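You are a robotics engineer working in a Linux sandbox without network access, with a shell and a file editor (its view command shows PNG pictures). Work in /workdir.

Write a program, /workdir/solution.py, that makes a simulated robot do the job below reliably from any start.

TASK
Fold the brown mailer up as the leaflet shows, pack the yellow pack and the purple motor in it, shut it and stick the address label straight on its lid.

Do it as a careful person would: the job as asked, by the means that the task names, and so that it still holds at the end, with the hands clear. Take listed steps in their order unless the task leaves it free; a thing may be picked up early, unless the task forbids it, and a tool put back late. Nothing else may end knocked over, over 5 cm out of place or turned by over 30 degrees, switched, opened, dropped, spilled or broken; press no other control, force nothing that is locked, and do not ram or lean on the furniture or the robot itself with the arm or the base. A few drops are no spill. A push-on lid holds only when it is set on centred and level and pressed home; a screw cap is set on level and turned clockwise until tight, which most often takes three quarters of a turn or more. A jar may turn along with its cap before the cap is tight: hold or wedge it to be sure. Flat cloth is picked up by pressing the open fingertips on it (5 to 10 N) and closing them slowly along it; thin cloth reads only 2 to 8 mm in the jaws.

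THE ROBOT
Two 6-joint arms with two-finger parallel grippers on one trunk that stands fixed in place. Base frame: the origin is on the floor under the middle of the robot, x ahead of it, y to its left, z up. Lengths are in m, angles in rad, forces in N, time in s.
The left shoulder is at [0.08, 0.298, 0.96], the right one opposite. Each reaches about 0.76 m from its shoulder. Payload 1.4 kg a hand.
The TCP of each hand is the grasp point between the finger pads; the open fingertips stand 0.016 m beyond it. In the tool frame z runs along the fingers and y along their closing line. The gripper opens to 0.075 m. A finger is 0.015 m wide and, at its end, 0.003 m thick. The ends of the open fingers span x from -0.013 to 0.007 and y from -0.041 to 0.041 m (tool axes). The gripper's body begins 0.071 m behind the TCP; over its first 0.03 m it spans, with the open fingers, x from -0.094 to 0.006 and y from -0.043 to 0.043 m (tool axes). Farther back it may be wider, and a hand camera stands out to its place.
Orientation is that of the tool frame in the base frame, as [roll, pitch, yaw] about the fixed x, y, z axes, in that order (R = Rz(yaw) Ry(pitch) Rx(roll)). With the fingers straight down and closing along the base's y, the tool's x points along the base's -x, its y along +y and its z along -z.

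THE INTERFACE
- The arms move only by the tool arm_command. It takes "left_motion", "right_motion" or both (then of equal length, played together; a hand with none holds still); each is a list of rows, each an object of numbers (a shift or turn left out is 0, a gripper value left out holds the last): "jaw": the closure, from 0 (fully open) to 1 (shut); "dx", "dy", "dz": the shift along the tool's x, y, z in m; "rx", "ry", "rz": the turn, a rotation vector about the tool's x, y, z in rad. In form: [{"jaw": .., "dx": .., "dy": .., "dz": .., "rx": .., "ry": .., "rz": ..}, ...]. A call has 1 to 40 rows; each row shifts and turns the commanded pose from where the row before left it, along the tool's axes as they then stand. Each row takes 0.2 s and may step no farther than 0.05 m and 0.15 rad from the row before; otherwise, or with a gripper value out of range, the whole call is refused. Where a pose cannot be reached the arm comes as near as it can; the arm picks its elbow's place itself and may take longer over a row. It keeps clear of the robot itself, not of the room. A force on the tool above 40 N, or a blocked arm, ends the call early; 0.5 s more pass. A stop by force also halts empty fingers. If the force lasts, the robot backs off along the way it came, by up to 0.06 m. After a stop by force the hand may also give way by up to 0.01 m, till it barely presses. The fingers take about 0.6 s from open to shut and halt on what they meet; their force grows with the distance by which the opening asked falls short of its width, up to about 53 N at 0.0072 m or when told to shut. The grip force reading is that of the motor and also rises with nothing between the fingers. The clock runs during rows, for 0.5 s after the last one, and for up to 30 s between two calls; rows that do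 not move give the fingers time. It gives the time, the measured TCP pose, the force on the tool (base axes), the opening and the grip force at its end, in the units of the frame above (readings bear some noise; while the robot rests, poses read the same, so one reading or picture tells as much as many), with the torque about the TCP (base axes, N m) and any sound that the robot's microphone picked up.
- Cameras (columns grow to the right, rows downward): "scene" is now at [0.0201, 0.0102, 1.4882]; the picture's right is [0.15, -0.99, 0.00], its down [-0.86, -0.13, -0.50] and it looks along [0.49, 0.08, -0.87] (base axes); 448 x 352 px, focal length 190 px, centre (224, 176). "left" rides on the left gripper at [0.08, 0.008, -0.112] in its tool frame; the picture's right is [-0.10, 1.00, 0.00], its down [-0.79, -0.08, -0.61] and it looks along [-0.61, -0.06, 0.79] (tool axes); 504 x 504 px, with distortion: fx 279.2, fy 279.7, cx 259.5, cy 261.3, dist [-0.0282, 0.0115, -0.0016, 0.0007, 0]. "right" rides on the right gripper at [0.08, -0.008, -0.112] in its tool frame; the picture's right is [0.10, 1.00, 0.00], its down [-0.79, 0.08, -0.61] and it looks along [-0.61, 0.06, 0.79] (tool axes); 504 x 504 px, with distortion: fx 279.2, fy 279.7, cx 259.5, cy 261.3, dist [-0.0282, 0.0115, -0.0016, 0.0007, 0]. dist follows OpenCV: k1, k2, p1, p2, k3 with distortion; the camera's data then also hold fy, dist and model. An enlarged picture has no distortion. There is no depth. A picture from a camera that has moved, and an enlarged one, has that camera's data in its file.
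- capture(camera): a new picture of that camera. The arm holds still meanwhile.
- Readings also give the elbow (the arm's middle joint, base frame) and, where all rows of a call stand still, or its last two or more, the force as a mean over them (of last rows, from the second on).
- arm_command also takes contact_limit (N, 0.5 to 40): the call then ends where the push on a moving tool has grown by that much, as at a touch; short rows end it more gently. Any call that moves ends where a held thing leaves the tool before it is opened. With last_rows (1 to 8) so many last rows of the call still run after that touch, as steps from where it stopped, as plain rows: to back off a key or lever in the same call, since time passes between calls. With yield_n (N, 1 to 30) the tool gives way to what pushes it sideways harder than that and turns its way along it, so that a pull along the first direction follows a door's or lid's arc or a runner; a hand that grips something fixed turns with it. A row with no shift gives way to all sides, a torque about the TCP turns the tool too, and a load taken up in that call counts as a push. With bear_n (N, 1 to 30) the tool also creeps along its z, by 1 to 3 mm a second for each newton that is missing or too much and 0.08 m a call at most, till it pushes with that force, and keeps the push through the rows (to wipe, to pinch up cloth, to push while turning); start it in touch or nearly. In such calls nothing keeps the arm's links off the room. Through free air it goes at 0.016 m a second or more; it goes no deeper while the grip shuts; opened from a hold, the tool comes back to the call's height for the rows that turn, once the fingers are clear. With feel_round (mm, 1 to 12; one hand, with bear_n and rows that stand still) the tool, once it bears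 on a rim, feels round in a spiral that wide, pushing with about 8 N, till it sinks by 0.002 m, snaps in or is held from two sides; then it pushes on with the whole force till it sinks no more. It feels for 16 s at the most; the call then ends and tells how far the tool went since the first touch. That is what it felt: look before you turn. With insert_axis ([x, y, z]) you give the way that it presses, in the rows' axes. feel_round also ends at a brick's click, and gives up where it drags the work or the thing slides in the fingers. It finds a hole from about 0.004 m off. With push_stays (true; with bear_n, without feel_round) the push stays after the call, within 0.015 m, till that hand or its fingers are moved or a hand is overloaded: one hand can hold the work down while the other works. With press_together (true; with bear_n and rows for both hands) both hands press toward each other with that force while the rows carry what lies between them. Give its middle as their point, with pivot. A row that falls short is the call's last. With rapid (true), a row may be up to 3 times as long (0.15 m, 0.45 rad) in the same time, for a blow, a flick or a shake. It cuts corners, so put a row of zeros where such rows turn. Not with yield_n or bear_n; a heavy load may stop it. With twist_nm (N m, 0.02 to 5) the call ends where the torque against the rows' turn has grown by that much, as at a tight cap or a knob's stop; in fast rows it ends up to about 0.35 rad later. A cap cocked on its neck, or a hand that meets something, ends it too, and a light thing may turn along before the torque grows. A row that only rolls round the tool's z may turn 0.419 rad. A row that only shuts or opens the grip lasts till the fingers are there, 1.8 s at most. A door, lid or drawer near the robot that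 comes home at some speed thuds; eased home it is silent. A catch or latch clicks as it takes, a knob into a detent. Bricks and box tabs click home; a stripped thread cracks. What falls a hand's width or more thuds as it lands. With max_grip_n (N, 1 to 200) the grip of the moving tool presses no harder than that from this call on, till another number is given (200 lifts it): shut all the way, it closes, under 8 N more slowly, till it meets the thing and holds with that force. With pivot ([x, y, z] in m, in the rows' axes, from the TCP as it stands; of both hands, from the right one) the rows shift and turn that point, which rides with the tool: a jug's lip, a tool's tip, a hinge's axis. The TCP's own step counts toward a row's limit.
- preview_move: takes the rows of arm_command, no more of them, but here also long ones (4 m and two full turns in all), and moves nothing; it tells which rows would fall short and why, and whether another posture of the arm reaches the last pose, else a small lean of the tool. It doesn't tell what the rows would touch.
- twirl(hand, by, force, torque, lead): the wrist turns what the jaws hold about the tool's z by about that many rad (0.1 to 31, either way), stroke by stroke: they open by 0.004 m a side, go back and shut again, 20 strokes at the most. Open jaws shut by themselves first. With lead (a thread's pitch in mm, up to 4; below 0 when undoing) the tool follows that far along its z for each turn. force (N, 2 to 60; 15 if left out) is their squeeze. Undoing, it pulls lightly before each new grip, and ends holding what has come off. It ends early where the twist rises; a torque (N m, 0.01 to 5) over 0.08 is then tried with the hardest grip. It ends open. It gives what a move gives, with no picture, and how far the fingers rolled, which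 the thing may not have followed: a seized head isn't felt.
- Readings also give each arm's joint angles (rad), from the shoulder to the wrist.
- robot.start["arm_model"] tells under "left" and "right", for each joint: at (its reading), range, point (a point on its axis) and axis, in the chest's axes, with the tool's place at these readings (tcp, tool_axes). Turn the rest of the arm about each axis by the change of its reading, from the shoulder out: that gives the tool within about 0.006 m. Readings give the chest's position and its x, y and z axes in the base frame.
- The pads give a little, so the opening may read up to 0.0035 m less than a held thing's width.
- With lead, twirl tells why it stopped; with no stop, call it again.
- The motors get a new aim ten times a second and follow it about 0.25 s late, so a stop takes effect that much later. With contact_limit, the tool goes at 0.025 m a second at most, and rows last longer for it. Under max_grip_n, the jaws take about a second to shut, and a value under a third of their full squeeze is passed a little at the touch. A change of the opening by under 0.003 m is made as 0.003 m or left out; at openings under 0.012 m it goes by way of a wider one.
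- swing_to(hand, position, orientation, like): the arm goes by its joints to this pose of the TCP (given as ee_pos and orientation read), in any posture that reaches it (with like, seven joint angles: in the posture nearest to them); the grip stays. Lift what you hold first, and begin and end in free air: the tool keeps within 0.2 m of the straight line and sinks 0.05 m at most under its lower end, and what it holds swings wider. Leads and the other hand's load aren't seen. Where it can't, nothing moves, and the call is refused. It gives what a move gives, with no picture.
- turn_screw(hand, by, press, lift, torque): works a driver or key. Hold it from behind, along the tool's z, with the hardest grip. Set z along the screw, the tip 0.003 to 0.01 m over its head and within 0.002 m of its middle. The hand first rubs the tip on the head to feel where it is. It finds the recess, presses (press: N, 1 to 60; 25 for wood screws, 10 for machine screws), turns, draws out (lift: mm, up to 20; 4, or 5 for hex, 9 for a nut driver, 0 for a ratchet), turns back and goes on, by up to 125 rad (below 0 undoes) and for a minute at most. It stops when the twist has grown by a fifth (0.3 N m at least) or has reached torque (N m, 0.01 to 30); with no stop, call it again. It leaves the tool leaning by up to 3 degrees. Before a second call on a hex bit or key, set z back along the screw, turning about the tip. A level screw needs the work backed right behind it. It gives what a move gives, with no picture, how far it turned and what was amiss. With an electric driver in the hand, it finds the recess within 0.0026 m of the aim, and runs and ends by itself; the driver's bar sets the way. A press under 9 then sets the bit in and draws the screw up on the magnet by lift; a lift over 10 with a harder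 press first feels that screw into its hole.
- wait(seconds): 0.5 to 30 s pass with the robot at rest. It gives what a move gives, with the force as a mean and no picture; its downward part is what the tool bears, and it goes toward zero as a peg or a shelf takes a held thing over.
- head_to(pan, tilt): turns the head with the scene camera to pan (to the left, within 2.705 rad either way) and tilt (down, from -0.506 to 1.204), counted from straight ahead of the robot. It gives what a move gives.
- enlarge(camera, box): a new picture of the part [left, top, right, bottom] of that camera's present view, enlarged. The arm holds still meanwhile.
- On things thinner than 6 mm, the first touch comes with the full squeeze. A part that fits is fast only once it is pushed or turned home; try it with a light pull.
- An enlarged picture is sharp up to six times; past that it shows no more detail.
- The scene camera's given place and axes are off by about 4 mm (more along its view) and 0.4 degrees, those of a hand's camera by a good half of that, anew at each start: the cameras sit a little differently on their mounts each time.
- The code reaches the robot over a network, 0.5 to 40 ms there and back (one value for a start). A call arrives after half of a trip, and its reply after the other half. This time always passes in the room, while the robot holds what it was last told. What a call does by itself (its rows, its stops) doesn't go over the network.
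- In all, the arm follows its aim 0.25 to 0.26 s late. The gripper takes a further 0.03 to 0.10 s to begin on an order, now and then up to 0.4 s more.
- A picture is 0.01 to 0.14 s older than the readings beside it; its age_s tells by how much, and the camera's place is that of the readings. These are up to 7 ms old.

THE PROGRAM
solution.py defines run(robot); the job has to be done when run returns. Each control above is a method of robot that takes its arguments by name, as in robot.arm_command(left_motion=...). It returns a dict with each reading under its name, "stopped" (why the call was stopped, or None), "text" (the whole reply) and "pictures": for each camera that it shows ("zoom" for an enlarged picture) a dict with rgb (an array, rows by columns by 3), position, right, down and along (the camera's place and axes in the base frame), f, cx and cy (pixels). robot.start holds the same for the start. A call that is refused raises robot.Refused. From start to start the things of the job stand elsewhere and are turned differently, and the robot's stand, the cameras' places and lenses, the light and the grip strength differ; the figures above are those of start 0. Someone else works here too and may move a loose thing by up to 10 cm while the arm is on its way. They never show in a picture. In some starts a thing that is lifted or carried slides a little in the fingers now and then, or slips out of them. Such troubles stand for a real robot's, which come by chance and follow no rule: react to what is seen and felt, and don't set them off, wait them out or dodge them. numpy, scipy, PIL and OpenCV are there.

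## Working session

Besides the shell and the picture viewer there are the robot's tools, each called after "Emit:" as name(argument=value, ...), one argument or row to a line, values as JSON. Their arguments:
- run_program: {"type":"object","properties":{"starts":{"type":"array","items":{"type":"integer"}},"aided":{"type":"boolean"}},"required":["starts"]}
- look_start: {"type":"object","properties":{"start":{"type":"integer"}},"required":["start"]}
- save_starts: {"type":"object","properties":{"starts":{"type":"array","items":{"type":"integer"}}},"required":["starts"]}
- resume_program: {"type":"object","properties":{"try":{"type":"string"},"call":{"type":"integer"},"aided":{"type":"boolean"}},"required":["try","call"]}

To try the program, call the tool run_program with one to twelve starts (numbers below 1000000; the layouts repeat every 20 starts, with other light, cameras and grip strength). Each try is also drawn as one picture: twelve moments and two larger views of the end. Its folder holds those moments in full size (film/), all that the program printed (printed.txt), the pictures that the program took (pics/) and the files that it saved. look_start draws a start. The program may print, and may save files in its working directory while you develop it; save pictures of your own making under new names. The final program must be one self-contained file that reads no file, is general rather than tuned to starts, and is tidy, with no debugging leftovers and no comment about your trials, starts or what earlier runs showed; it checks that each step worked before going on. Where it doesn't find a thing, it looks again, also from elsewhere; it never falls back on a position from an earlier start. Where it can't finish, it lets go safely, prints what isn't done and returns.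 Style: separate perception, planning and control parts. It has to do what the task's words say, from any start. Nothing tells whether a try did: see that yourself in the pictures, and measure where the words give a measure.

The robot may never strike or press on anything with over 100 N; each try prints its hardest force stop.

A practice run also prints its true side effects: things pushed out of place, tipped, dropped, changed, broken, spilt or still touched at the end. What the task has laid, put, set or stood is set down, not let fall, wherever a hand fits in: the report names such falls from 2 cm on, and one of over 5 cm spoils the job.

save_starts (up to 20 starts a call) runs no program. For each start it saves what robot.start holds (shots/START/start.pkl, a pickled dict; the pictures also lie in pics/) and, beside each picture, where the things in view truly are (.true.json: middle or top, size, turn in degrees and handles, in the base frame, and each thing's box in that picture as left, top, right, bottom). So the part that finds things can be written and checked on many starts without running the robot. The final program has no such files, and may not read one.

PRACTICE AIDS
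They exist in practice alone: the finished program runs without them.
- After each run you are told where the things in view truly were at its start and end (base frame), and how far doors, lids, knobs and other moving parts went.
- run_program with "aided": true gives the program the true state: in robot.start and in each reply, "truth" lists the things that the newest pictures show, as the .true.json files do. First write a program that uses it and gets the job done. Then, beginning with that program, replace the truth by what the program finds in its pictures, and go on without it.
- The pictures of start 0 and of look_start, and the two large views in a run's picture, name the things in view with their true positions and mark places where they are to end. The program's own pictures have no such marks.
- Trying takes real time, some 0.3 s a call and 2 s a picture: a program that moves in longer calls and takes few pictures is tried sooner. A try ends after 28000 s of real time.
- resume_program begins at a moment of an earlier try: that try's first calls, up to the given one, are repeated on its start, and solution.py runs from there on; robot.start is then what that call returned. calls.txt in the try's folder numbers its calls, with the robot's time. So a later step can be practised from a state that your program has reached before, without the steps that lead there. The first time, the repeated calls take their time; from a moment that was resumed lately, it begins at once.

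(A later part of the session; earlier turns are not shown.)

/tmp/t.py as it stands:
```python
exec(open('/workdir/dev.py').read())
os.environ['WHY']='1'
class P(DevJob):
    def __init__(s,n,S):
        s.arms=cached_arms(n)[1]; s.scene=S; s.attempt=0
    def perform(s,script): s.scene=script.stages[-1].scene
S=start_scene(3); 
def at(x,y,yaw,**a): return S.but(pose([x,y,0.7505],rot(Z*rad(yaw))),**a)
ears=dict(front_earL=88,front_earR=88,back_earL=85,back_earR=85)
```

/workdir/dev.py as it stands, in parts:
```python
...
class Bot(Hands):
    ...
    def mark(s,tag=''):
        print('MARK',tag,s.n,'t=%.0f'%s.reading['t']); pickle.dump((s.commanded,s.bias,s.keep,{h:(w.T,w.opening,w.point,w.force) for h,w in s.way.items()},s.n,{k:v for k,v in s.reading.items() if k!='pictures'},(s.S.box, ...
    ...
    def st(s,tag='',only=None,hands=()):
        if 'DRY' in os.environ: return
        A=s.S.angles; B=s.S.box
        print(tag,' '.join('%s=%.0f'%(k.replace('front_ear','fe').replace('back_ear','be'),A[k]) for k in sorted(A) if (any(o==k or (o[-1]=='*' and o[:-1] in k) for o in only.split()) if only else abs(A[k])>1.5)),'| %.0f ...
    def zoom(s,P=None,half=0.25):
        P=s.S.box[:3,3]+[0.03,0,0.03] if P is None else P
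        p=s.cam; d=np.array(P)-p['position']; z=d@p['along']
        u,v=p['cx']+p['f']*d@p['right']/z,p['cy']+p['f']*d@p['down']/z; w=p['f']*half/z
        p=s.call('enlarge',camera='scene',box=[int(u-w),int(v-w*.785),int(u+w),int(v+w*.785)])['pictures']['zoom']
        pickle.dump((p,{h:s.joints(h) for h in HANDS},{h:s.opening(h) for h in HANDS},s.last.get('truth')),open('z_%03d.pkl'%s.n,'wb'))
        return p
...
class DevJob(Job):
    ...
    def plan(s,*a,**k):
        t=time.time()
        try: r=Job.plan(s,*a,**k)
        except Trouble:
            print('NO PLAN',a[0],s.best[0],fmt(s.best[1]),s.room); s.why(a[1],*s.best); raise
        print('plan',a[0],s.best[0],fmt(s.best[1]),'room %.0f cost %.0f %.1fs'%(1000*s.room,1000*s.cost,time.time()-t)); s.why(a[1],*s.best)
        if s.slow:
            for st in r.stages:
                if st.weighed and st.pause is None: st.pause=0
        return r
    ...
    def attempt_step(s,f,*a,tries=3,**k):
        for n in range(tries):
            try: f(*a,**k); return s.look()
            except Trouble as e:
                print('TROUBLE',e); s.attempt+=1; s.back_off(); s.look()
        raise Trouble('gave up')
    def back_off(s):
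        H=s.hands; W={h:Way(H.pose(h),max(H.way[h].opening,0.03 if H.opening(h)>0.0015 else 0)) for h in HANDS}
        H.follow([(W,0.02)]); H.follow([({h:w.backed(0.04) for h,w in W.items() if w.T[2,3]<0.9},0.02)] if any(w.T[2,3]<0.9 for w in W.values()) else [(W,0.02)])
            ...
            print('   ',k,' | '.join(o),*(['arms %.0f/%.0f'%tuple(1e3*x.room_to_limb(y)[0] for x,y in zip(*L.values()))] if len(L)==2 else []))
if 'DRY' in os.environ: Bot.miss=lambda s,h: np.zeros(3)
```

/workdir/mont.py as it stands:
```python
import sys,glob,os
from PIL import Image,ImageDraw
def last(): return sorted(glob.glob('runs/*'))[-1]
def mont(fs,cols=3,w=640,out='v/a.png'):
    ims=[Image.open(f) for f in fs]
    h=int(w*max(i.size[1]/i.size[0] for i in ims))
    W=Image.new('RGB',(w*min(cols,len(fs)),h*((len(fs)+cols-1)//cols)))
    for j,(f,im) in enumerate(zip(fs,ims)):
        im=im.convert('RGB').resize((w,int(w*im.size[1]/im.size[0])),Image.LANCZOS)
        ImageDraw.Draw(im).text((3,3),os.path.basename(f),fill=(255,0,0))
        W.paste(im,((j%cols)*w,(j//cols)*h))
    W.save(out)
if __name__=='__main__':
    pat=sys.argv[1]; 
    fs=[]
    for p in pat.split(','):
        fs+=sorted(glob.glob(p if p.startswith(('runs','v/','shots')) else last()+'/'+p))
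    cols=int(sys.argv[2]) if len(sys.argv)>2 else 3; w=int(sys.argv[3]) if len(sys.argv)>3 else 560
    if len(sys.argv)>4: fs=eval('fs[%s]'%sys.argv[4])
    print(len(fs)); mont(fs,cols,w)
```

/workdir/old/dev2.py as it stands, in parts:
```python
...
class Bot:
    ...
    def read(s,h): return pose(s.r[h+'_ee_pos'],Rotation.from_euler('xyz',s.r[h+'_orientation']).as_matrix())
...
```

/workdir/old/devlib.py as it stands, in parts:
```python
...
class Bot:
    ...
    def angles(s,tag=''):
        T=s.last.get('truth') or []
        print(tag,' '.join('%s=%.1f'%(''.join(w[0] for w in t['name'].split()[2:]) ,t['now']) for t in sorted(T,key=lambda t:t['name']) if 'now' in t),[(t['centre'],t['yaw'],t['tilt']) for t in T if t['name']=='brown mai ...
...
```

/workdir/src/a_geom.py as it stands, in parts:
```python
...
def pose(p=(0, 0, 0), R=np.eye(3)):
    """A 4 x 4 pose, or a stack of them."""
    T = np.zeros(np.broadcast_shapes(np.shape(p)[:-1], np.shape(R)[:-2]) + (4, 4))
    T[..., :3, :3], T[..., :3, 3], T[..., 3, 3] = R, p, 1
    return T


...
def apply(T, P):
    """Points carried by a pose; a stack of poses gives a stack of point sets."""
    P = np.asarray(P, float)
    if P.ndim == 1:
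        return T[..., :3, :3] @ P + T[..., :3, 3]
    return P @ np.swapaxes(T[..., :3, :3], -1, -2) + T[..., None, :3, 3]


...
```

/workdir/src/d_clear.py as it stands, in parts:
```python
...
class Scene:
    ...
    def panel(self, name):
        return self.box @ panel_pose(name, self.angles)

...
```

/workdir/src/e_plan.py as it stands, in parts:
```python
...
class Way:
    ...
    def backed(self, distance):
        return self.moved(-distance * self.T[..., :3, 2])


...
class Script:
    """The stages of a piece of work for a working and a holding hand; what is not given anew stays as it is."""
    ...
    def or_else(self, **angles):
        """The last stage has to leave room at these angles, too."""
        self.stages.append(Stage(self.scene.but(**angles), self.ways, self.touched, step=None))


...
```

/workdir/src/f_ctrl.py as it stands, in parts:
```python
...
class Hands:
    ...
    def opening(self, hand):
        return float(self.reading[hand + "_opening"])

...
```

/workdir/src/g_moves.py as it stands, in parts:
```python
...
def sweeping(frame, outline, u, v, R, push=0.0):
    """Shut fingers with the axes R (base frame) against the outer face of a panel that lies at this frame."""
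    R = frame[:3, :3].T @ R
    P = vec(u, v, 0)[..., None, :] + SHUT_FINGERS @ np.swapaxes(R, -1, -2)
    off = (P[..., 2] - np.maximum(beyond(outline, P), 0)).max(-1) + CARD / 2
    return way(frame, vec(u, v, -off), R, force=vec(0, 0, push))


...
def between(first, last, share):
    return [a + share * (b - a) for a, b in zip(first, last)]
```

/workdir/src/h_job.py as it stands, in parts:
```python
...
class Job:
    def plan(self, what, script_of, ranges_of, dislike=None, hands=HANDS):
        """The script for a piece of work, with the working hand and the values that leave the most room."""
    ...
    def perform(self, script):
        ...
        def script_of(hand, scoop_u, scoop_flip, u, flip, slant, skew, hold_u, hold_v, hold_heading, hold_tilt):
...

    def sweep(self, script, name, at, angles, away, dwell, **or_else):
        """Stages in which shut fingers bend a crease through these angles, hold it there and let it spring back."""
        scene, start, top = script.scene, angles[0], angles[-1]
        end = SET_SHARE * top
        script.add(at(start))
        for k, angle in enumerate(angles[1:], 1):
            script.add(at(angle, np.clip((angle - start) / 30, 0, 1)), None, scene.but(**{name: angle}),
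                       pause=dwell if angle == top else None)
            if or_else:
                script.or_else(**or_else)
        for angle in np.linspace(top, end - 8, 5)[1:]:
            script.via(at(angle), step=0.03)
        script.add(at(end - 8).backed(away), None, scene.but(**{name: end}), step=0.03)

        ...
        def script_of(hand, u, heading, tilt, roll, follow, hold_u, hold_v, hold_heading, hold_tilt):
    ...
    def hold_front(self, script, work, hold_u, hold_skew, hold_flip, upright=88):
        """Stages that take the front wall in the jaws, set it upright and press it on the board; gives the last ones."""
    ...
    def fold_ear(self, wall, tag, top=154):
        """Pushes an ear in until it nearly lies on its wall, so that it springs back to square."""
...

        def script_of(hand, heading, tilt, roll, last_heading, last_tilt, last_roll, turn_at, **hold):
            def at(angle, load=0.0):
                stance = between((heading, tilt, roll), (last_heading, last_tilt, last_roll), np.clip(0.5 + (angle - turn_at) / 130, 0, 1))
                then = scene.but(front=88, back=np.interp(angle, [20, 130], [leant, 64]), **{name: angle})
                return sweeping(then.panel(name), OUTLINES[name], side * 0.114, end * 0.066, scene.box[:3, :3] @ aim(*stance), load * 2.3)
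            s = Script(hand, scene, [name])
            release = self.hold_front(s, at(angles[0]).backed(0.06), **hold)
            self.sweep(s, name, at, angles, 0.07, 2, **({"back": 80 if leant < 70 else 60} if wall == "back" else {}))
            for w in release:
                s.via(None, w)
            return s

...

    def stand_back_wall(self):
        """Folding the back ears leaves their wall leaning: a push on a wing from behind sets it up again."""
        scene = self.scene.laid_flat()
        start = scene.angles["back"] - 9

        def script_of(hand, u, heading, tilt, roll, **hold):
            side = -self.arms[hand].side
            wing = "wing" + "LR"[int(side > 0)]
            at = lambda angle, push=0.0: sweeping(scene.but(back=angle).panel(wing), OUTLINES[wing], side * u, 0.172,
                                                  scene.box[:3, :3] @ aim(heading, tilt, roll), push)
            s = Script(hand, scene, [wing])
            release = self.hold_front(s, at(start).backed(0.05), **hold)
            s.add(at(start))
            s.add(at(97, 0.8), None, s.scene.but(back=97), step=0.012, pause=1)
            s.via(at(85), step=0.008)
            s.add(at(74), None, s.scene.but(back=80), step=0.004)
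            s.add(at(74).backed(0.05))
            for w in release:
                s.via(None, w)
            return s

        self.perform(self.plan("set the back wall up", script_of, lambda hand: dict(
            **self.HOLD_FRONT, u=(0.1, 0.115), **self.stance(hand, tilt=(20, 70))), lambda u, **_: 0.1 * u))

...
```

```bash
cd /workdir && python3 - <<'E'
p='src/h_job.py'; s=open(p).read()
a=s.index('        def script_of(hand, heading, tilt, roll, last_heading'); b=s.index('    def stand_back_wall')
s=s[:a]+'''        def script_of(hand, v, heading, tilt, roll, last_heading, last_tilt, last_roll, turn_at, **hold):
            def at(angle, load=0.0):
                stance = between((heading, tilt, roll), (last_heading, last_tilt, last_roll), np.clip(0.5 + (angle - turn_at) / 130, 0, 1))
                then = scene.but(front=88, back=np.interp(angle, [70, 120], [leant, 62]), **{name: angle})
                height = v + (0.066 - v) * np.interp(angle, [0, 70], [0, 1])
                return sweeping(then.panel(name), OUTLINES[name], side * 0.114, end * height, scene.box[:3, :3] @ aim(*stance), load * 2.3)
            s = Script(hand, scene, [name])
            release = self.hold_front(s, at(angles[0]).backed(0.06), **hold)
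            self.sweep(s, name, at, angles, 0.07, 2, lambda angle: wall == "back" and {"back": 74 if angle < 110 else 62})
            for w in release:
                s.via(None, w)
            return s

        self.perform(self.plan("fold the " + name, script_of, lambda hand: dict(
            **self.HOLD_FRONT, **self.stance(hand, tilt=(0, 56)), **self.stance(hand, "last_"), turn_at=(50, 100), v=(0.066, 0.085)),
            lambda v, heading, roll, last_heading, last_roll, tilt, last_tilt, **_:
            0.05 * v + 1e-5 * (abs(heading - last_heading) + abs(roll - last_roll) + tilt + last_tilt), [HANDS[side > 0]]))

'''+s[b:]
s=s.replace("dwell, **or_else):","dwell, or_else=lambda angle: None):").replace('''            if or_else:
                script.or_else(**or_else)''','''            if or_else(angle):
                script.or_else(**or_else(angle))''')
open(p,'w').write(s)
E
cat > /tmp/t1.py <<'E'
exec(open('/tmp/t.py').read())
p=P(3,at(0.385,0.02,-90,front=81,back=61,front_earL=90,front_earR=90,back_earL=83)); p.fold_ear('back','R')
del os.environ['WHY']
for x in (0.385,0.41,0.44):
  p=P(3,at(x,0.02,-90,front=81,back=79)); p.fold_ear('back','L'); p.scene=p.scene.but(back=61,front=81); p.fold_ear('back','R');p.scene=p.scene.but(back=61,front=81); p.fold_ear('front','L');p.scene=p.scene.but(back=61,front=81); p.fold_ear('front','R')
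E
python3 /tmp/t1.py
```

```text
plan fold the back_earR right hold_u=0.0336 hold_skew=-38.7 hold_flip=0.499 heading=159 tilt=51.5 roll=-98 last_heading=99.9 last_tilt=28.4 last_roll=-78 turn_at=89.9 v=0.0796 room 16 cost 7 4.2s
    0 r sl0.47/0.47 all18 fl58 tr156 feeder18 | l sl0.21/0.21 all88 fl90 tr95 front_earL88 arms 157/148
    1 r sl0.47/0.47 all18 fl58 tr156 feeder18 | l sl0.36/0.36 all21 fl55 tr93 front_earL21 arms 138/136
    4 r sl0.53/0.53 all16 fl21 tr172 wingR16 | l sl0.46/0.45 all17 fl58 tr83 front17 arms 136/132
    5 r sl0.52/0.48 all22 fl34 tr134 feeder22 | l sl0.46/0.45 all17 fl58 tr83 front17 arms 117/122
    6 r sl0.52/0.48 all22 fl34 tr134 feeder22 | l sl0.46/0.45 all17 fl58 tr83 front17 arms 117/122
    7 r sl0.57/0.57 all31 fl41 tr101 back_earR31 | l sl0.46/0.45 all17 fl58 tr83 front17 arms 107/112
    8 r sl0.57/0.57 all20 fl41 tr101 wingR20 | l sl0.46/0.45 all17 fl58 tr83 front17 arms 107/112
    9 r sl0.48/0.49 all32 fl43 tr81 back_earR32 | l sl0.46/0.45 all17 fl58 tr83 front17 arms 95/96
    10 r sl0.48/0.49 all20 fl43 tr81 wingR20 | l sl0.46/0.45 all17 fl58 tr83 front17 arms 95/96
    11 r sl0.55/0.56 all21 fl44 tr78 front_earR21 | l sl0.46/0.45 all17 fl58 tr83 front17 arms 72/71
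    12 r sl0.55/0.56 all19 fl44 tr78 wingR19 | l sl0.46/0.45 all17 fl58 tr83 front17 arms 72/71
    13 r sl0.65/0.65 all18 fl43 tr83 front_earR18 | l sl0.46/0.45 all17 fl58 tr83 front17 arms 42/38
    14 r sl0.65/0.65 all18 fl43 tr83 front_earR18 | l sl0.46/0.45 all17 fl58 tr83 front17 arms 42/38
    15 r sl0.77/0.77 all25 fl40 tr95 front_earR25 | l sl0.46/0.45 all17 fl58 tr83 front17 arms 23/27
    16 r sl0.77/0.77 all25 fl40 tr95 front_earR25 | l sl0.46/0.45 all17 fl58 tr83 front17 arms 23/27
    21 r sl0.30/0.30 all61 fl95 tr56 front96 | l sl0.46/0.45 all17 fl58 tr83 front17 arms 109/113
plan fold the back_earL left hold_u=0.0329 hold_skew=25.9 hold_flip=-0.965 heading=25.4 tilt=52.8 roll=-76.2 last_heading=67.5 last_tilt=47.9 last_roll=-77 turn_at=100 v=0.0661 room 17 cost 5 4.1s
plan fold the back_earR right hold_u=0.0387 hold_skew=-16.7 hold_flip=0.244 heading=160 tilt=47.6 roll=-107 last_heading=126 last_tilt=48 last_roll=-106 turn_at=79.4 v=0.085 room 16 cost 6 4.3s
plan fold the front_earL left hold_u=0.0538 hold_skew=30.2 hold_flip=-0.842 heading=-15.2 tilt=19.9 roll=-187 last_heading=-17.7 last_tilt=22.6 last_roll=-190 turn_at=65.6 v=0.0731 room 17 cost 5 3.1s
plan fold the front_earR right hold_u=0.0398 hold_skew=-29.3 hold_flip=0.676 heading=189 tilt=2.51 roll=-124 last_heading=186 last_tilt=40.2 last_roll=-137 turn_at=83.3 v=0.0669 room 16 cost 4 3.2s
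plan fold the back_earL left hold_u=0.0439 hold_skew=24.4 hold_flip=-0.761 heading=25.9 tilt=32.4 roll=-9.85 last_heading=36.8 last_tilt=39.9 last_roll=-6.66 turn_at=55 v=0.0822 room 13 cost 6 5.0s
plan fold the back_earR right hold_u=0.0417 hold_skew=-22.4 hold_flip=0.0722 heading=169 tilt=28.2 roll=-173 last_heading=117 last_tilt=41 last_roll=-116 turn_at=60.7 v=0.0804 room 15 cost 6 4.2s
plan fold the front_earL left hold_u=0.0388 hold_skew=32.3 hold_flip=-0.0716 heading=-14.4 tilt=3.48 roll=-62.1 last_heading=-13.7 last_tilt=30.6 last_roll=-196 turn_at=62.4 v=0.066 room 18 cost 5 3.0s
plan fold the front_earR right hold_u=0.0531 hold_skew=-23.2 hold_flip=0.592 heading=201 tilt=21.4 roll=6.36 last_heading=199 last_tilt=35.7 last_roll=17.5 turn_at=94.2 v=0.0678 room 17 cost 4 3.3s
plan fold the back_earL left hold_u=0.05 hold_skew=25.8 hold_flip=-0.996 heading=24.9 tilt=26.6 roll=-1.39 last_heading=40.1 last_tilt=39.4 last_roll=-4.81 turn_at=73.9 v=0.085 room 9 cost 10 4.9s
plan fold the back_earR right hold_u=0.0496 hold_skew=-12.8 hold_flip=0.505 heading=154 tilt=47 roll=-120 last_heading=137 last_tilt=47.7 last_roll=-119 turn_at=60.4 v=0.0834 room 17 cost 5 4.2s
plan fold the front_earL left hold_u=0.0449 hold_skew=20.1 hold_flip=-1 heading=-17.5 tilt=18.3 roll=-1.39 last_heading=-20 last_tilt=38.4 last_roll=-1.39 turn_at=72.8 v=0.066 room 15 cost 4 3.2s
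plan fold the front_earR right hold_u=0.0457 hold_skew=-18.1 hold_flip=0.965 heading=154 tilt=29.4 roll=-128 last_heading=187 last_tilt=41.9 last_roll=-134 turn_at=100 v=0.0681 room 16 cost 5 3.2s
```

```bash
cd /workdir && python3 - <<'E'
s=open('dev.py').read()
s=s.replace("H=s.hands; W={h:Way(H.pose(h),max(H.way[h].opening,0.03 if H.opening(h)>0.0015 else 0)) for h in HANDS}","H=s.hands; W={h:Way(H.pose(h),H.opening(h)+0.025 if H.opening(h)>0.0015 else 0) for h in HANDS}")
s=s.replace("if st.weighed and st.pause is None","if st.weighed and st.step and st.pause is None")
open('dev.py','w').write(s)
E
cat > solution.py <<'E'
exec(open('/workdir/dev.py').read())
def run(robot):
    j=DevJob(robot,3); j.watch='back front front_earR back_earR'
    j.attempt_step(j.carry,pose([0.385,0.02,0.7505],rot(-Z*np.pi/2)),tries=1)
    j.attempt_step(j.fold_ear,'back','R',tries=2)
    j.attempt_step(j.fold_ear,'front','R',tries=2); j.b.mark()
    j.attempt_step(j.stand_back_wall,tries=2); j.b.mark()
    j.slow=True; j.watch='back front front_earL back_earL outerL topL innerL'
    j.attempt_step(j.roll_side,'L',tries=1); j.b.mark()
    j.b.zoom(half=0.12); print(j.b.sounds)
E
python3 dry.py 3 runs/048_start3/mark_3_191.70.pkl
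```

```text
plan move the mailer left u=0.028 skew=-0.0587 flip=0.663 room 19 cost 1 5.9s
plan fold the back_earR right hold_u=0.028 hold_skew=-33.9 hold_flip=0.0157 heading=153 tilt=52.8 roll=-96.1 last_heading=101 last_tilt=29.6 last_roll=-101 turn_at=77.7 v=0.0814 room 14 cost 7 5.4s
TROUBLE the jaws missed the front wall
plan fold the back_earR right hold_u=0.0323 hold_skew=-18.2 hold_flip=0.332 heading=171 tilt=46.8 roll=-96.8 last_heading=124 last_tilt=47.8 last_roll=-115 turn_at=64.4 v=0.0706 room 15 cost 6 5.4s
TROUBLE the jaws missed the front wallTraceback (most recent call last):
  File "/workdir/dry.py", line 30, in <module>
    runpy.run_path('/workdir/solution.py')['run'](m); print('dry ok t=%.0f'%m.r['t'])
    ~~~~~~~~~~~~~~~~~~~~~~~~~~~~~~~~~~~~~~~~~~~~~^^^
  File "/workdir/solution.py", line 5, in run
    j.attempt_step(j.fold_ear,'back','R',tries=2)
    ~~~~~~~~~~~~~~^^^^^^^^^^^^^^^^^^^^^^^^^^^^^^^
  File "<string>", line 97, in attempt_step
<run_path>.Trouble: gave up
```

```bash
cd /workdir && sed -i "s/^if 'DRY' in os.environ: Bot.miss=lambda s,h: np.zeros(3)/if 'DRY' in os.environ: Bot.miss=lambda s,h: np.zeros(3); Job.gripped=lambda *a: None/" dev.py && python3 dry.py 3 runs/048_start3/mark_3_191.70.pkl
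```

```text
plan move the mailer left u=0.028 skew=-0.0587 flip=0.663 room 19 cost 1 6.0s
plan fold the back_earR right hold_u=0.028 hold_skew=-33.9 hold_flip=0.0157 heading=153 tilt=52.8 roll=-96.1 last_heading=101 last_tilt=29.6 last_roll=-101 turn_at=77.7 v=0.0814 room 14 cost 7 5.4s
plan fold the front_earR right hold_u=0.055 hold_skew=-15.5 hold_flip=0.102 heading=177 tilt=26.4 roll=-10.9 last_heading=196 last_tilt=48 last_roll=-12 turn_at=80.7 v=0.066 room 16 cost 4 3.4s
MARK  87 t=237
plan set the back wall up left hold_u=0.0328 hold_skew=27.4 hold_flip=-0.984 u=0.1 heading=9.37 tilt=39 roll=-41.9 room 17 cost 10 4.2s
MARK  97 t=255
plan roll the side wall left v=-0.00252 lean=21.2 first_lean=9.56 first_across=54.4 across=35.5 hold_u=0.0464 hold_skew=34.4 hold_flip=-0.403 room 11 cost 5 8.6s
MARK  127 t=287
[]
dry ok t=287
```

Emit:
resume_program(
  try="048_start3",
  call=59,
  aided=true,
)

```text
start 3: the program crashed; ended at 330 s after 65 calls; force stops 0; side effects: none; picture: runs/054_start3/film.png
truly, at the start (base frame, m): brown mailer middle [0.415, -0.01, 0.75], turned -90.0 degrees; yellow pack middle [0.58, 0.354, 0.762], turned -41.0 degrees; brown mailer inside top [0.419, -0.01, 0.752], turned -90.0 degrees; purple motor middle [0.569, 0.187, 0.767], turned 68.0 degrees; address label middle [0.418, -0.325, 0.824], turned -90.0 degrees; brown mailer left inner wall middle [0.415, 0.177, 0.75], turned to -0.0 degrees (shut 90.0, open 0.0); brown mailer left wall top middle [0.415, 0.142, 0.75], turned to -0.0 degrees (shut 90.0, open 0.0); brown mailer right front ear middle [0.332, -0.113, 0.75], turned to -0.0 degrees (shut 90.0, open 0.0); brown mailer left front ear middle [0.332, 0.093, 0.75], turned to -0.0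 degrees (shut 90.0, open 0.0); brown mailer left outer wall middle [0.415, 0.106, 0.75], turned to -0.0 degrees (shut 90.0, open 0.0); brown mailer right wall top middle [0.415, -0.162, 0.75], turned to -0.0 degrees (shut 90.0, open 0.0); brown mailer right outer wall middle [0.415, -0.126, 0.75], turned to 0.0 degrees (shut 90.0, open 0.0); brown mailer right inner wall middle [0.415, -0.197, 0.75], turned to -0.0 degrees (shut 90.0, open 0.0); brown mailer front wall middle [0.331, -0.01, 0.75], turned to 0.0 degrees (shut 90.0, open 0.0); brown mailer left back ear middle [0.498, 0.093, 0.75], turned to 0.0 degrees (shut 90.0, open 0.0); brown mailer right back ear middle [0.498, -0.113, 0.75], turned to 0.0 degrees (shut 90.0, open 0.0)
truly, at the end (base frame, m): brown mailer middle [0.379, 0.022, 0.75], turned -90.0 degrees; yellow pack middle [0.58, 0.354, 0.762], turned -41.0 degrees; brown mailer inside top [0.383, 0.022, 0.752], turned -90.0 degrees; purple motor middle [0.569, 0.187, 0.767], turned 68.0 degrees; address label middle [0.418, -0.325, 0.824], turned -90.0 degrees; label feeder middle [0.461, -0.325, 0.786], turned -90.0 degrees; brown mailer right inner wall middle [0.378, -0.165, 0.752], turned to 1.1 degrees (shut 90.0, open 0.0); brown mailer left inner wall middle [0.379, 0.147, 0.828], turned to 41.9 degrees (shut 90.0, open 0.0); brown mailer left wall top middle [0.379, 0.157, 0.795], turned to 28.7 degrees (shut 90.0, open 0.0); brown mailer right wall top middle [0.378, -0.13, 0.751], turned to 1.1 degrees (shut 90.0, open 0.0); brown mailer right front ear middle [0.343, -0.064, 0.784], turned to 74.0 degrees (shut 90.0, open 0.0); brown mailer right lid wing middle [0.456, -0.074, 0.862], turned to 6.2 degrees (shut 90.0, open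 0.0); brown mailer left outer wall middle [0.379, 0.13, 0.771], turned to 39.4 degrees (shut 90.0, open 0.0); brown mailer right outer wall middle [0.378, -0.094, 0.751], turned to 0.3 degrees (shut 90.0, open 0.0); brown mailer left front ear middle [0.345, 0.102, 0.785], turned to 90.6 degrees (shut 90.0, open 0.0); brown mailer left lid wing middle [0.465, 0.116, 0.86], turned to -13.7 degrees (shut 90.0, open 0.0)
truly, parts that move: brown mailer left inner wall turns from 90 (shut) to 0 (open) degrees: -0 at the start, -0 to 110.8 on the way, 41.9 at the end; brown mailer left wall top turns from 90 (shut) to 0 (open) degrees: -0 at the start, -0 to 79.5 on the way, 28.7 at the end; brown mailer right front ear turns from 90 (shut) to 0 (open) degrees: -0 at the start, -1.1 to 166.8 on the way, 74 at the end; brown mailer left front ear turns from 90 (shut) to 0 (open) degrees: -0 at the start, -0 to 114.7 on the way, 90.6 at the end; brown mailer left outer wall turns from 90 (shut) to 0 (open) degrees: -0 at the start, -0 to 91 on the way, 39.4 at the end; brown mailer right wall top turns from 90 (shut) to 0 (open) degrees: -0 at the start, -0 to 1.4 on the way, 1.1 at the end; brown mailer right outer wall turns from 90 (shut) to 0 (open) degrees: 0 at the start, 0 to 4.6 on the way, 0.3 at the end; brown mailer right inner wall turns from 90 (shut) to 0 (open) degrees: -0 at the start, -0 to 1.1 on the way, 1.1 at the end
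5]
9 o44/3 back=76 beL=83 front=88 feL=91 innerL=7 outerL=40 topL=8 | 383 22 -91.0 t0 l err[2, -1, 2] F[-1, 1, -3] r err[0, -1, 0] F[0, -1, 16]
10 o70/3 back=76 beL=83 front=88 feL=91 innerL=7 outerL=57 topL=8 | 383 22 -91.0 t0 l err[2, -1, 3] F[-2, 0, -1] r err[0, -1, 0] F[-1, 1, 14]
11 o70/3 back=76 beL=84 front=88 feL=91 innerL=7 outerL=74 topL=8 | 383 22 -91.0 t0 l err[2, -1, 1] F[0, 0, -1] r err[0, -1, 0] F[2, -1, 15]
12 o70/3 back=76 beL=90 front=88 feL=91 innerL=7 outerL=90 topL=8 | 383 22 -91.0 t0 l err[2, 0, 0] F[-2, -1, 1] r err[-1, -1, 1] F[1, 0, 15]
13 o70/3 back=76 beL=90 front=88 feL=91 innerL=14 outerL=90 topL=29 | 383 22 -91.0 t0 l err[0, -1, 0] F[-2, 0, 2] r err[0, -1, 1] F[0, -1, 16]
14 o71/3 back=76 beL=91 front=88 feL=91 innerL=22 outerL=90 topL=44 | 383 22 -91.0 t0 l err[0, -1, 1] F[-1, 0, 3] r err[0, -1, 1] F[0, -1, 15]
15 o71/3 back=76 beL=90 front=88 feL=91 innerL=22 outerL=90 topL=51 | 383 22 -91.0 t0 l err[5, 0, 3] F[0, 0, 3] r err[0, -1, 1] F[0, 0, 16]
16 o71/3 back=76 beL=85 front=88 feL=91 innerL=19 outerL=75 topL=73 | 383 22 -91.0 t0 l err[4, 0, 1] F[1, 0, 1] r err[0, -1, 0] F[1, -1, 16]
17 o71/3 back=76 beL=102 front=88 feL=91 innerL=19 outerL=82 topL=80 | 383 21 -91.0 t0 l err[-3, -1, -1] F[-1, -1, 3] r err[0, -1, 0] F[0, -1, 16]
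18 o70/3 back=79 beL=127 front=88 feL=91 innerL=19 outerL=90 topL=78 | 383 21 -91.0 t0 l err[-5, -2, -2] F[-2, -2, 3] r err[0, -1, 0] F[2, 0, 17]
19 o53/3 back=79 beL=127 front=88 feL=94 innerL=26 outerL=90 topL=73 | 383 21 -91.0 t0 l err[2, 0, 11] F[-2, -3, 7] r err[0, -1, 0] F[1, -2, 17]
20 o50/3 back=78 beL=121 front=88 feL=111 innerL=62 outerL=91 topL=49 | 383 21 -91.0 t0 l err[7, 3, 19] F[-2, -3, 9] r err[0, -1, 0] F[1, -1, 17]
21 o39/3 back=75 beL=104 front=88 feL=115 innerL=111 outerL=91 topL=12 | 383 21 -91.0 t0 l err[8, 3, 28] F[-3, -6, 16] r err[1, -2, 0] F[-1, 0, 14]
TROUBLE the fingers did not get round the side wall
look t=330 back=76 beL=83 beR=81 front=81 feL=91 feR=74 innerL=42 outerL=39 topL=29 wingL=-14 wingR=6 | 379 22 -90.0 t0
Traceback (most recent call last):
  File "solution.py", line 9, in run
    j.attempt_step(j.roll_side,'L',tries=1); j.b.mark()
    ~~~~~~~~~~~~~~^^^^^^^^^^^^^^^^^^^^^^^^^
  File "<string>", line 97, in attempt_step
<run_path>.Trouble: gave up
```

```bash
cd /workdir && cut -c1-200 runs/054_start3/printed.txt | head -44; python3 mont.py 'pics/*zoom.png' 3 520 '-3:'
```

```text
plan move the mailer left u=0.028 skew=-0.0587 flip=0.663 room 19 cost 1 5.0s
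1 o30/20 back=60 beR=-1 front=81 feR=-1 | 406 -10 -85.0 t0 l err[2, -1, 2] F[1, -1, 2] r err[-2, -2, -3] F[0, 1, -1]
2 o2/20 back=60 beR=-1 front=81 feR=-1 | 406 -9 -85.0 t0 l err[1, 0, 2] F[0, 0, 0] r err[-2, -2, -3] F[0, 1, 0]
7 o2/20 back=61 beR=-1 front=81 feR=-1 | 384 22 -90.0 t0 l err[0, -1, 2] F[-2, -2, 0] r err[-2, -2, -3] F[0, -1, -1]
9 o30/20 back=61 beR=-1 front=81 feR=-1 | 384 22 -90.0 t0 l err[0, 0, -3] F[0, 0, 0] r err[-2, -2, -3] F[0, 0, 0]
look t=210 back=61 beL=83 front=81 feL=91 wingL=-14 wingR=8 | 384 22 -90.0 t0
plan fold the back_earR right hold_u=0.028 hold_skew=-20.9 hold_flip=0.0595 heading=153 tilt=52.4 roll=-94.5 last_heading=113 last_tilt=45.6 last_roll=-98.6 turn_at=92.2 v=0.0811 room 13 cost 6 4.9s
1 o30/0 back=61 beR=-1 front=81 feR=-1 | 384 22 -90.0 t0 l err[1, 0, 2] F[-1, -1, 1] r err[2, 0, 0] F[0, 0, 0]
2 o3/0 back=61 beR=-1 front=81 feR=-1 | 385 22 -90.0 t0 l err[1, 0, 1] F[2, 0, 0] r err[2, 0, 0] F[0, 0, -1]
3 o3/0 back=61 beR=-1 front=88 feR=-1 | 385 22 -90.0 t0 l err[2, 1, 2] F[-1, -2, 12] r err[2, 0, 0] F[0, 1, -1]
15 o3/0 back=59 beR=146 front=88 feR=-1 | 385 23 -89.0 t0 l err[1, 0, 1] F[-1, 0, 12] r err[3, 4, 1] F[1, -1, 0]
25 o30/0 back=60 beR=81 front=81 feR=-1 | 384 23 -90.0 t0 l err[0, -1, -2] F[1, -1, -1] r err[-1, 1, -2] F[0, 1, -1]
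look t=236 back=60 beL=83 beR=81 front=81 feL=91 wingL=-14 wingR=6 | 384 23 -90.0 t0
plan fold the front_earR right hold_u=0.0547 hold_skew=-16.7 hold_flip=0.28 heading=179 tilt=29 roll=-11.8 last_heading=194 last_tilt=48 last_roll=-8.93 turn_at=71 v=0.0662 room 15 cost 5 3.7s
1 o30/0 back=60 beR=81 front=81 feR=-1 | 384 23 -90.0 t0 l err[1, 1, 3] F[0, 0, 2] r err[1, 2, -2] F[0, 0, 0]
2 o2/0 back=61 beR=81 front=81 feR=-1 | 385 23 -90.0 t0 l err[1, 1, 2] F[1, 0, 1] r err[1, 2, -2] F[-1, 0, 1]
3 o2/0 back=61 beR=81 front=87 feR=-1 | 385 23 -90.0 t0 l err[1, 1, 1] F[0, -1, 10] r err[1, 2, -2] F[0, 0, 0]
10 o2/0 back=61 beR=81 front=87 feR=166 | 386 24 -89.0 t0 l err[1, 1, 1] F[0, -1, 13] r err[-1, -6, 0] F[0, 0, 0]
19 o30/0 back=61 beR=81 front=81 feR=93 | 385 24 -90.0 t0 l err[0, -1, -2] F[-2, -2, 0] r err[-1, 1, -4] F[0, 0, 0]
look t=261 back=61 beL=83 beR=81 front=81 feL=91 feR=93 wingL=-14 wingR=6 | 385 24 -90.0 t0
MARK  87 t=261
plan set the back wall up left hold_u=0.028 hold_skew=20.8 hold_flip=-1 u=0.1 heading=15.4 tilt=39.3 roll=-65.4 room 18 cost 10 4.3s
1 o0/30 back=61 beR=81 front=81 feR=93 | 385 24 -90.0 t0 l err[0, -1, 4] F[0, -1, -1] r err[0, 0, 1] F[1, 0, 0]
2 o0/3 back=61 beR=81 front=81 feR=93 | 385 24 -90.0 t0 l err[0, -1, 4] F[0, -1, -1] r err[-2, -1, 2] F[0, 0, 1]
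3 o0/3 back=61 beR=81 front=88 feR=93 | 384 23 -90.0 t0 l err[0, -1, 4] F[0, -1, 0] r err[-2, -1, 2] F[0, -2, 12]
5 o0/3 back=93 beR=81 front=91 feR=93 | 384 23 -90.0 t4 l err[-1, -2, -2] F[0, 2, 0] r err[-2, -1, 2] F[2, 0, 13]
12 o0/30 back=77 beR=81 front=81 feR=93 | 384 23 -90.0 t0 l err[1, -2, -3] F[0, 0, 0] r err[-2, -2, -2] F[-1, 1, 0]
look t=286 back=77 beL=83 beR=81 front=81 feL=91 feR=93 wingL=-14 wingR=6 | 384 23 -90.0 t0
MARK  97 t=286
plan roll the side wall left v=-0.000221 lean=19.4 first_lean=15.7 first_across=58 across=25.2 hold_u=0.0465 hold_skew=33.8 hold_flip=-0.426 room 11 cost 4 9.3s
1 o12/30 back=77 beL=83 front=81 feL=91 innerL=-0 outerL=0 topL=0 | 384 23 -90.0 t0 l err[-1, 1, 1] F[0, -1, 0] r err[0, -1, 0] F[0, -1, 1]
2 o12/3 back=77 beL=83 front=81 feL=91 innerL=-0 outerL=0 topL=0 | 384 23 -90.0 t0 l err[-1, 1, 1] F[0, 0, 0] r err[0, -1, 0] F[0, -1, 0]
3 o12/3 back=77 beL=83 front=87 feL=91 innerL=-0 outerL=0 topL=0 | 384 23 -91.0 t0 l err[0, 1, 1] F[0, 0, 0] r err[-1, -1, 0] F[3, -2, 14]
5 o12/3 back=77 beL=83 front=83 feL=91 innerL=-0 outerL=0 topL=0 | 382 22 -91.0 t9 l err[1, 1, 2] F[0, 0, 1] r err[0, -1, -4] F[-1, 1, -1]
6 o12/3 back=76 beL=83 front=83 feL=91 innerL=0 outerL=2 topL=1 | 382 22 -91.0 t9 l err[-2, 0, 0] F[0, -2, 1] r err[0, -1, -4] F[-1, 1, -1]
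7 o12/3 back=76 beL=83 front=88 feL=91 innerL=7 outerL=20 topL=8 | 383 23 -90.0 t1 l err[1, -1, 1] F[-1, 0, -1] r err[0, -2, 0] F[1, -2, 1]
8 o12/3 back=76 beL=83 front=88 feL=91 innerL=7 outerL=21 topL=8 | 383 22 -90.0 t0 l err[1, -1, 2] F[0, 0, -2] r err[-1, -2, 1] F[-2, 0, 15]
9 o44/3 back=76 beL=83 front=88 feL=91 innerL=7 outerL=40 topL=8 | 383 22 -91.0 t0 l err[2, -1, 2] F[-1, 1, -3] r err[0, -1, 0] F[0, -1, 16]
10 o70/3 back=76 beL=83 front=88 feL=91 innerL=7 outerL=57 topL=8 | 383 22 -91.0 t0 l err[2, -1, 3] F[-2, 0, -1] r err[0, -1, 0] F[-1, 1, 14]
11 o70/3 back=76 beL=84 front=88 feL=91 innerL=7 outerL=74 topL=8 | 383 22 -91.0 t0 l err[2, -1, 1] F[0, 0, -1] r err[0, -1, 0] F[2, -1, 15]
12 o70/3 back=76 beL=90 front=88 feL=91 innerL=7 outerL=90 topL=8 | 383 22 -91.0 t0 l err[2, 0, 0] F[-2, -1, 1] r err[-1, -1, 1] F[1, 0, 15]
13 o70/3 back=76 beL=90 front=88 feL=91 innerL=14 outerL=90 topL=29 | 383 22 -91.0 t0 l err[0, -1, 0] F[-2, 0, 2] r err[0, -1, 1] F[0, -1, 16]
14 o71/3 back=76 beL=91 front=88 feL=91 innerL=22 outerL=90 topL=44 | 383 22 -91.0 t0 l err[0, -1, 1] F[-1, 0, 3] r err[0, -1, 1] F[0, -1, 15]
15 o71/3 back=76 beL=90 front=88 feL=91 innerL=22 outerL=90 topL=51 | 383 22 -91.0 t0 l err[5, 0, 3] F[0, 0, 3] r err[0, -1, 1] F[0, 0, 16]
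3
```

View /workdir/v/a.png

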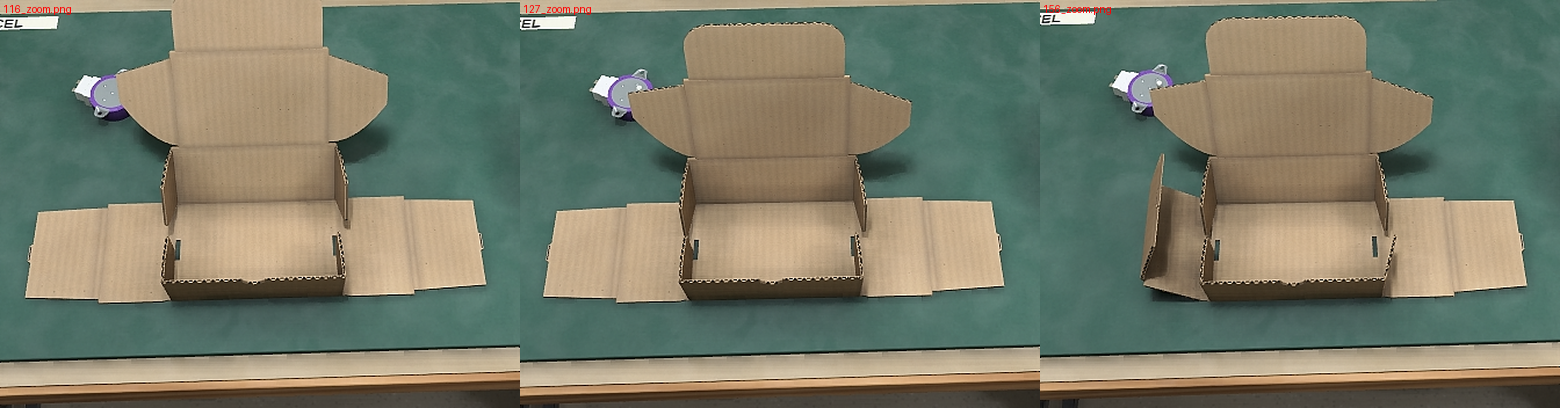

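```bash
cd /workdir && ls runs/054_start3/film && python3 -c "
from PIL import Image
im=Image.open('runs/054_start3/film.png'); print(im.size)"; python3 mont.py 'shots/3/pics/000_left.png,shots/3/pics/000_right.png' 2 640; cp v/a.png v/b.png
```

```text
00_192s.png
01_202s.png
02_218s.png
03_218s.png
04_233s.png
05_245s.png
06_261s.png
07_276s.png
08_299s.png
09_299s.png
10_314s.png
11_330s.png
(1280, 1000)
2
```

View /workdir/runs/054_start3/film.png

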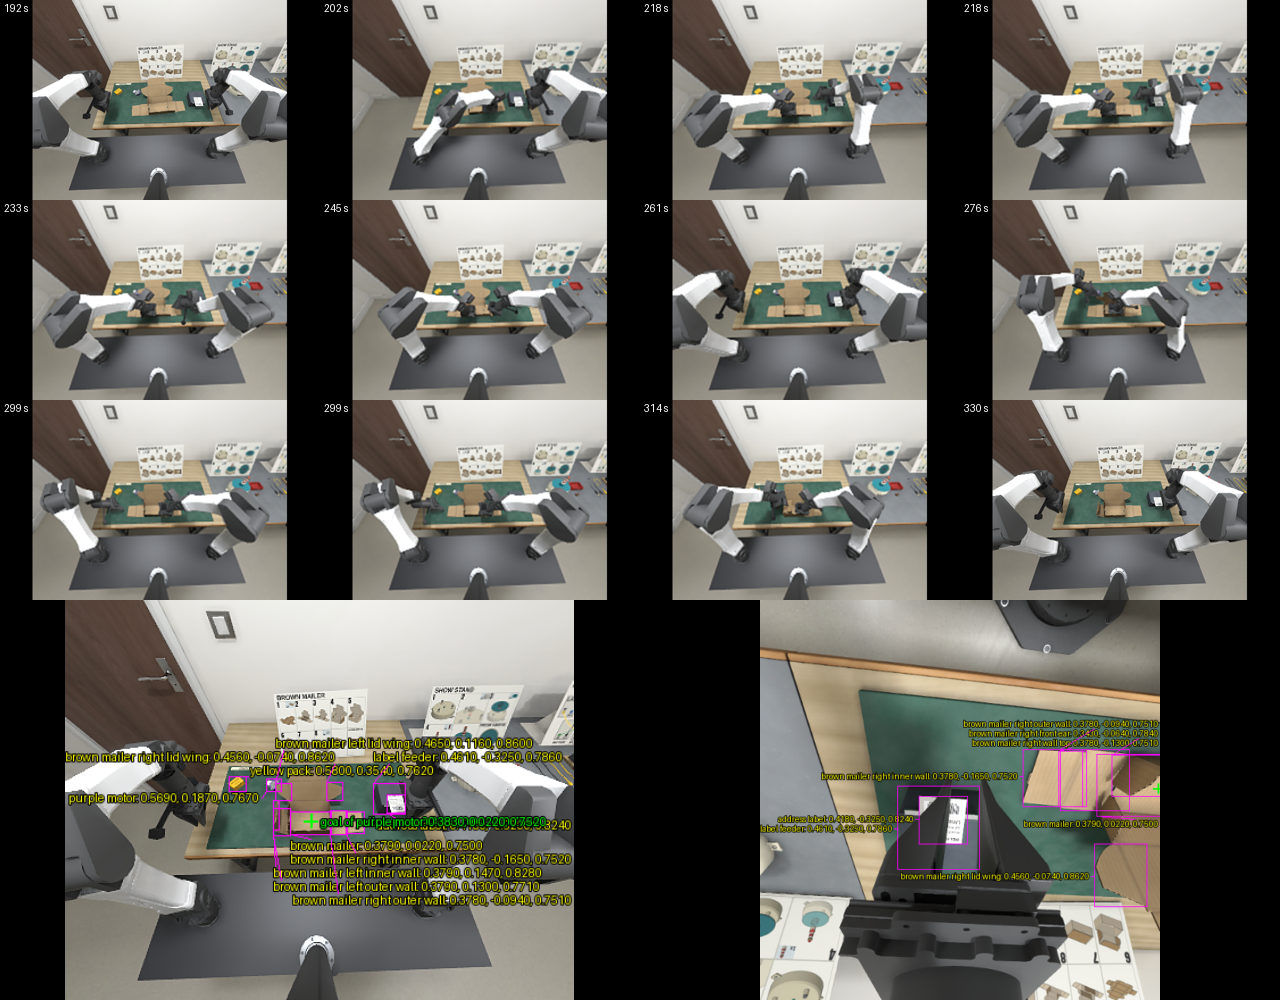

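View /workdir/v/b.png

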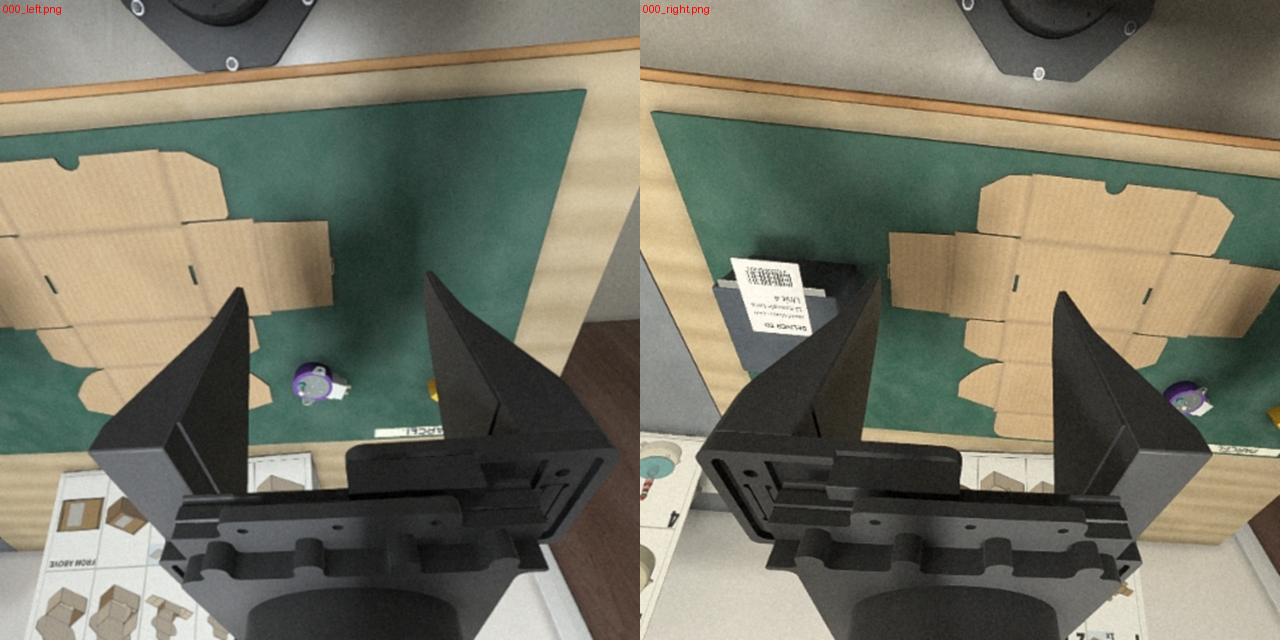

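```bash
cd /workdir && cat > /tmp/f.py <<'E'
exec(open('/workdir/dev.py').read())
st=pickle.load(open('shots/3/start.pkl','rb'))
outs=[]
for h in HANDS:
  p=st['pictures'][h]; print({k:v for k,v in p.items() if k!='rgb'})
  T=pose(st[h+'_ee_pos'],Rotation.from_euler('xyz',st[h+'_orientation']).as_matrix())
  for sy in(-1,1):
    xs,zs=np.meshgrid(np.arange(-0.1,0.02,0.0004),np.arange(-0.08,0.03,0.0004))
    P=apply(T,np.c_[xs.ravel(),np.full(xs.size,sy*0.0375),zs.ravel()])-p['position']
    C=P@np.array([p['right'],p['down'],p['along']]).T
    uv=cv2.projectPoints(C,np.zeros(3),np.zeros(3),np.array([[p['f'],0,p['cx']],[0,p['fy'],p['cy']],[0,0,1]]),np.array(p['dist']))[0].reshape(xs.shape+(2,)).astype(np.float32)
    im=cv2.remap(p['rgb'],uv[...,0]-.5,uv[...,1]-.5,cv2.INTER_CUBIC); im=(255*(im/255.)**0.55).astype(np.uint8)
    for k in range(0,300,25): im[::3,k]=(255,0,0)
    for k in range(0,275,25): im[k,::3]=(255,0,0)
    outs.append(im)
cv2.imwrite('v/a.png',cv2.resize(np.hstack(outs)[...,::-1],None,fx=1.3,fy=1.3))
E
python3 /tmp/f.py
```

```text
{'position': array([0.2534, 0.2187, 1.0778]), 'right': array([ 0.0966,  0.9953, -0.007 ]), 'down': array([ 0.7869, -0.072 ,  0.6128]), 'along': array([ 0.6095, -0.0647, -0.7901]), 'f': 279.2, 'cx': 259.5, 'cy': 261.3, 'fy': 279.7, 'dist': array([-0.0282,  0.0115, -0.0016,  0.0007,  0.    ]), 'model': 'radial', 'age_s': 0.122}
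{'position': array([ 0.2239, -0.1485,  1.1062]), 'right': array([-0.0985,  0.9951,  0.0036]), 'down': array([0.7885, 0.0759, 0.6103]), 'along': array([ 0.6071,  0.0629, -0.7921]), 'f': 279.2, 'cx': 259.5, 'cy': 261.3, 'fy': 279.7, 'dist': array([-0.0282,  0.0115, -0.0016,  0.0007,  0.    ]), 'model': 'radial', 'age_s': 0.116}
```

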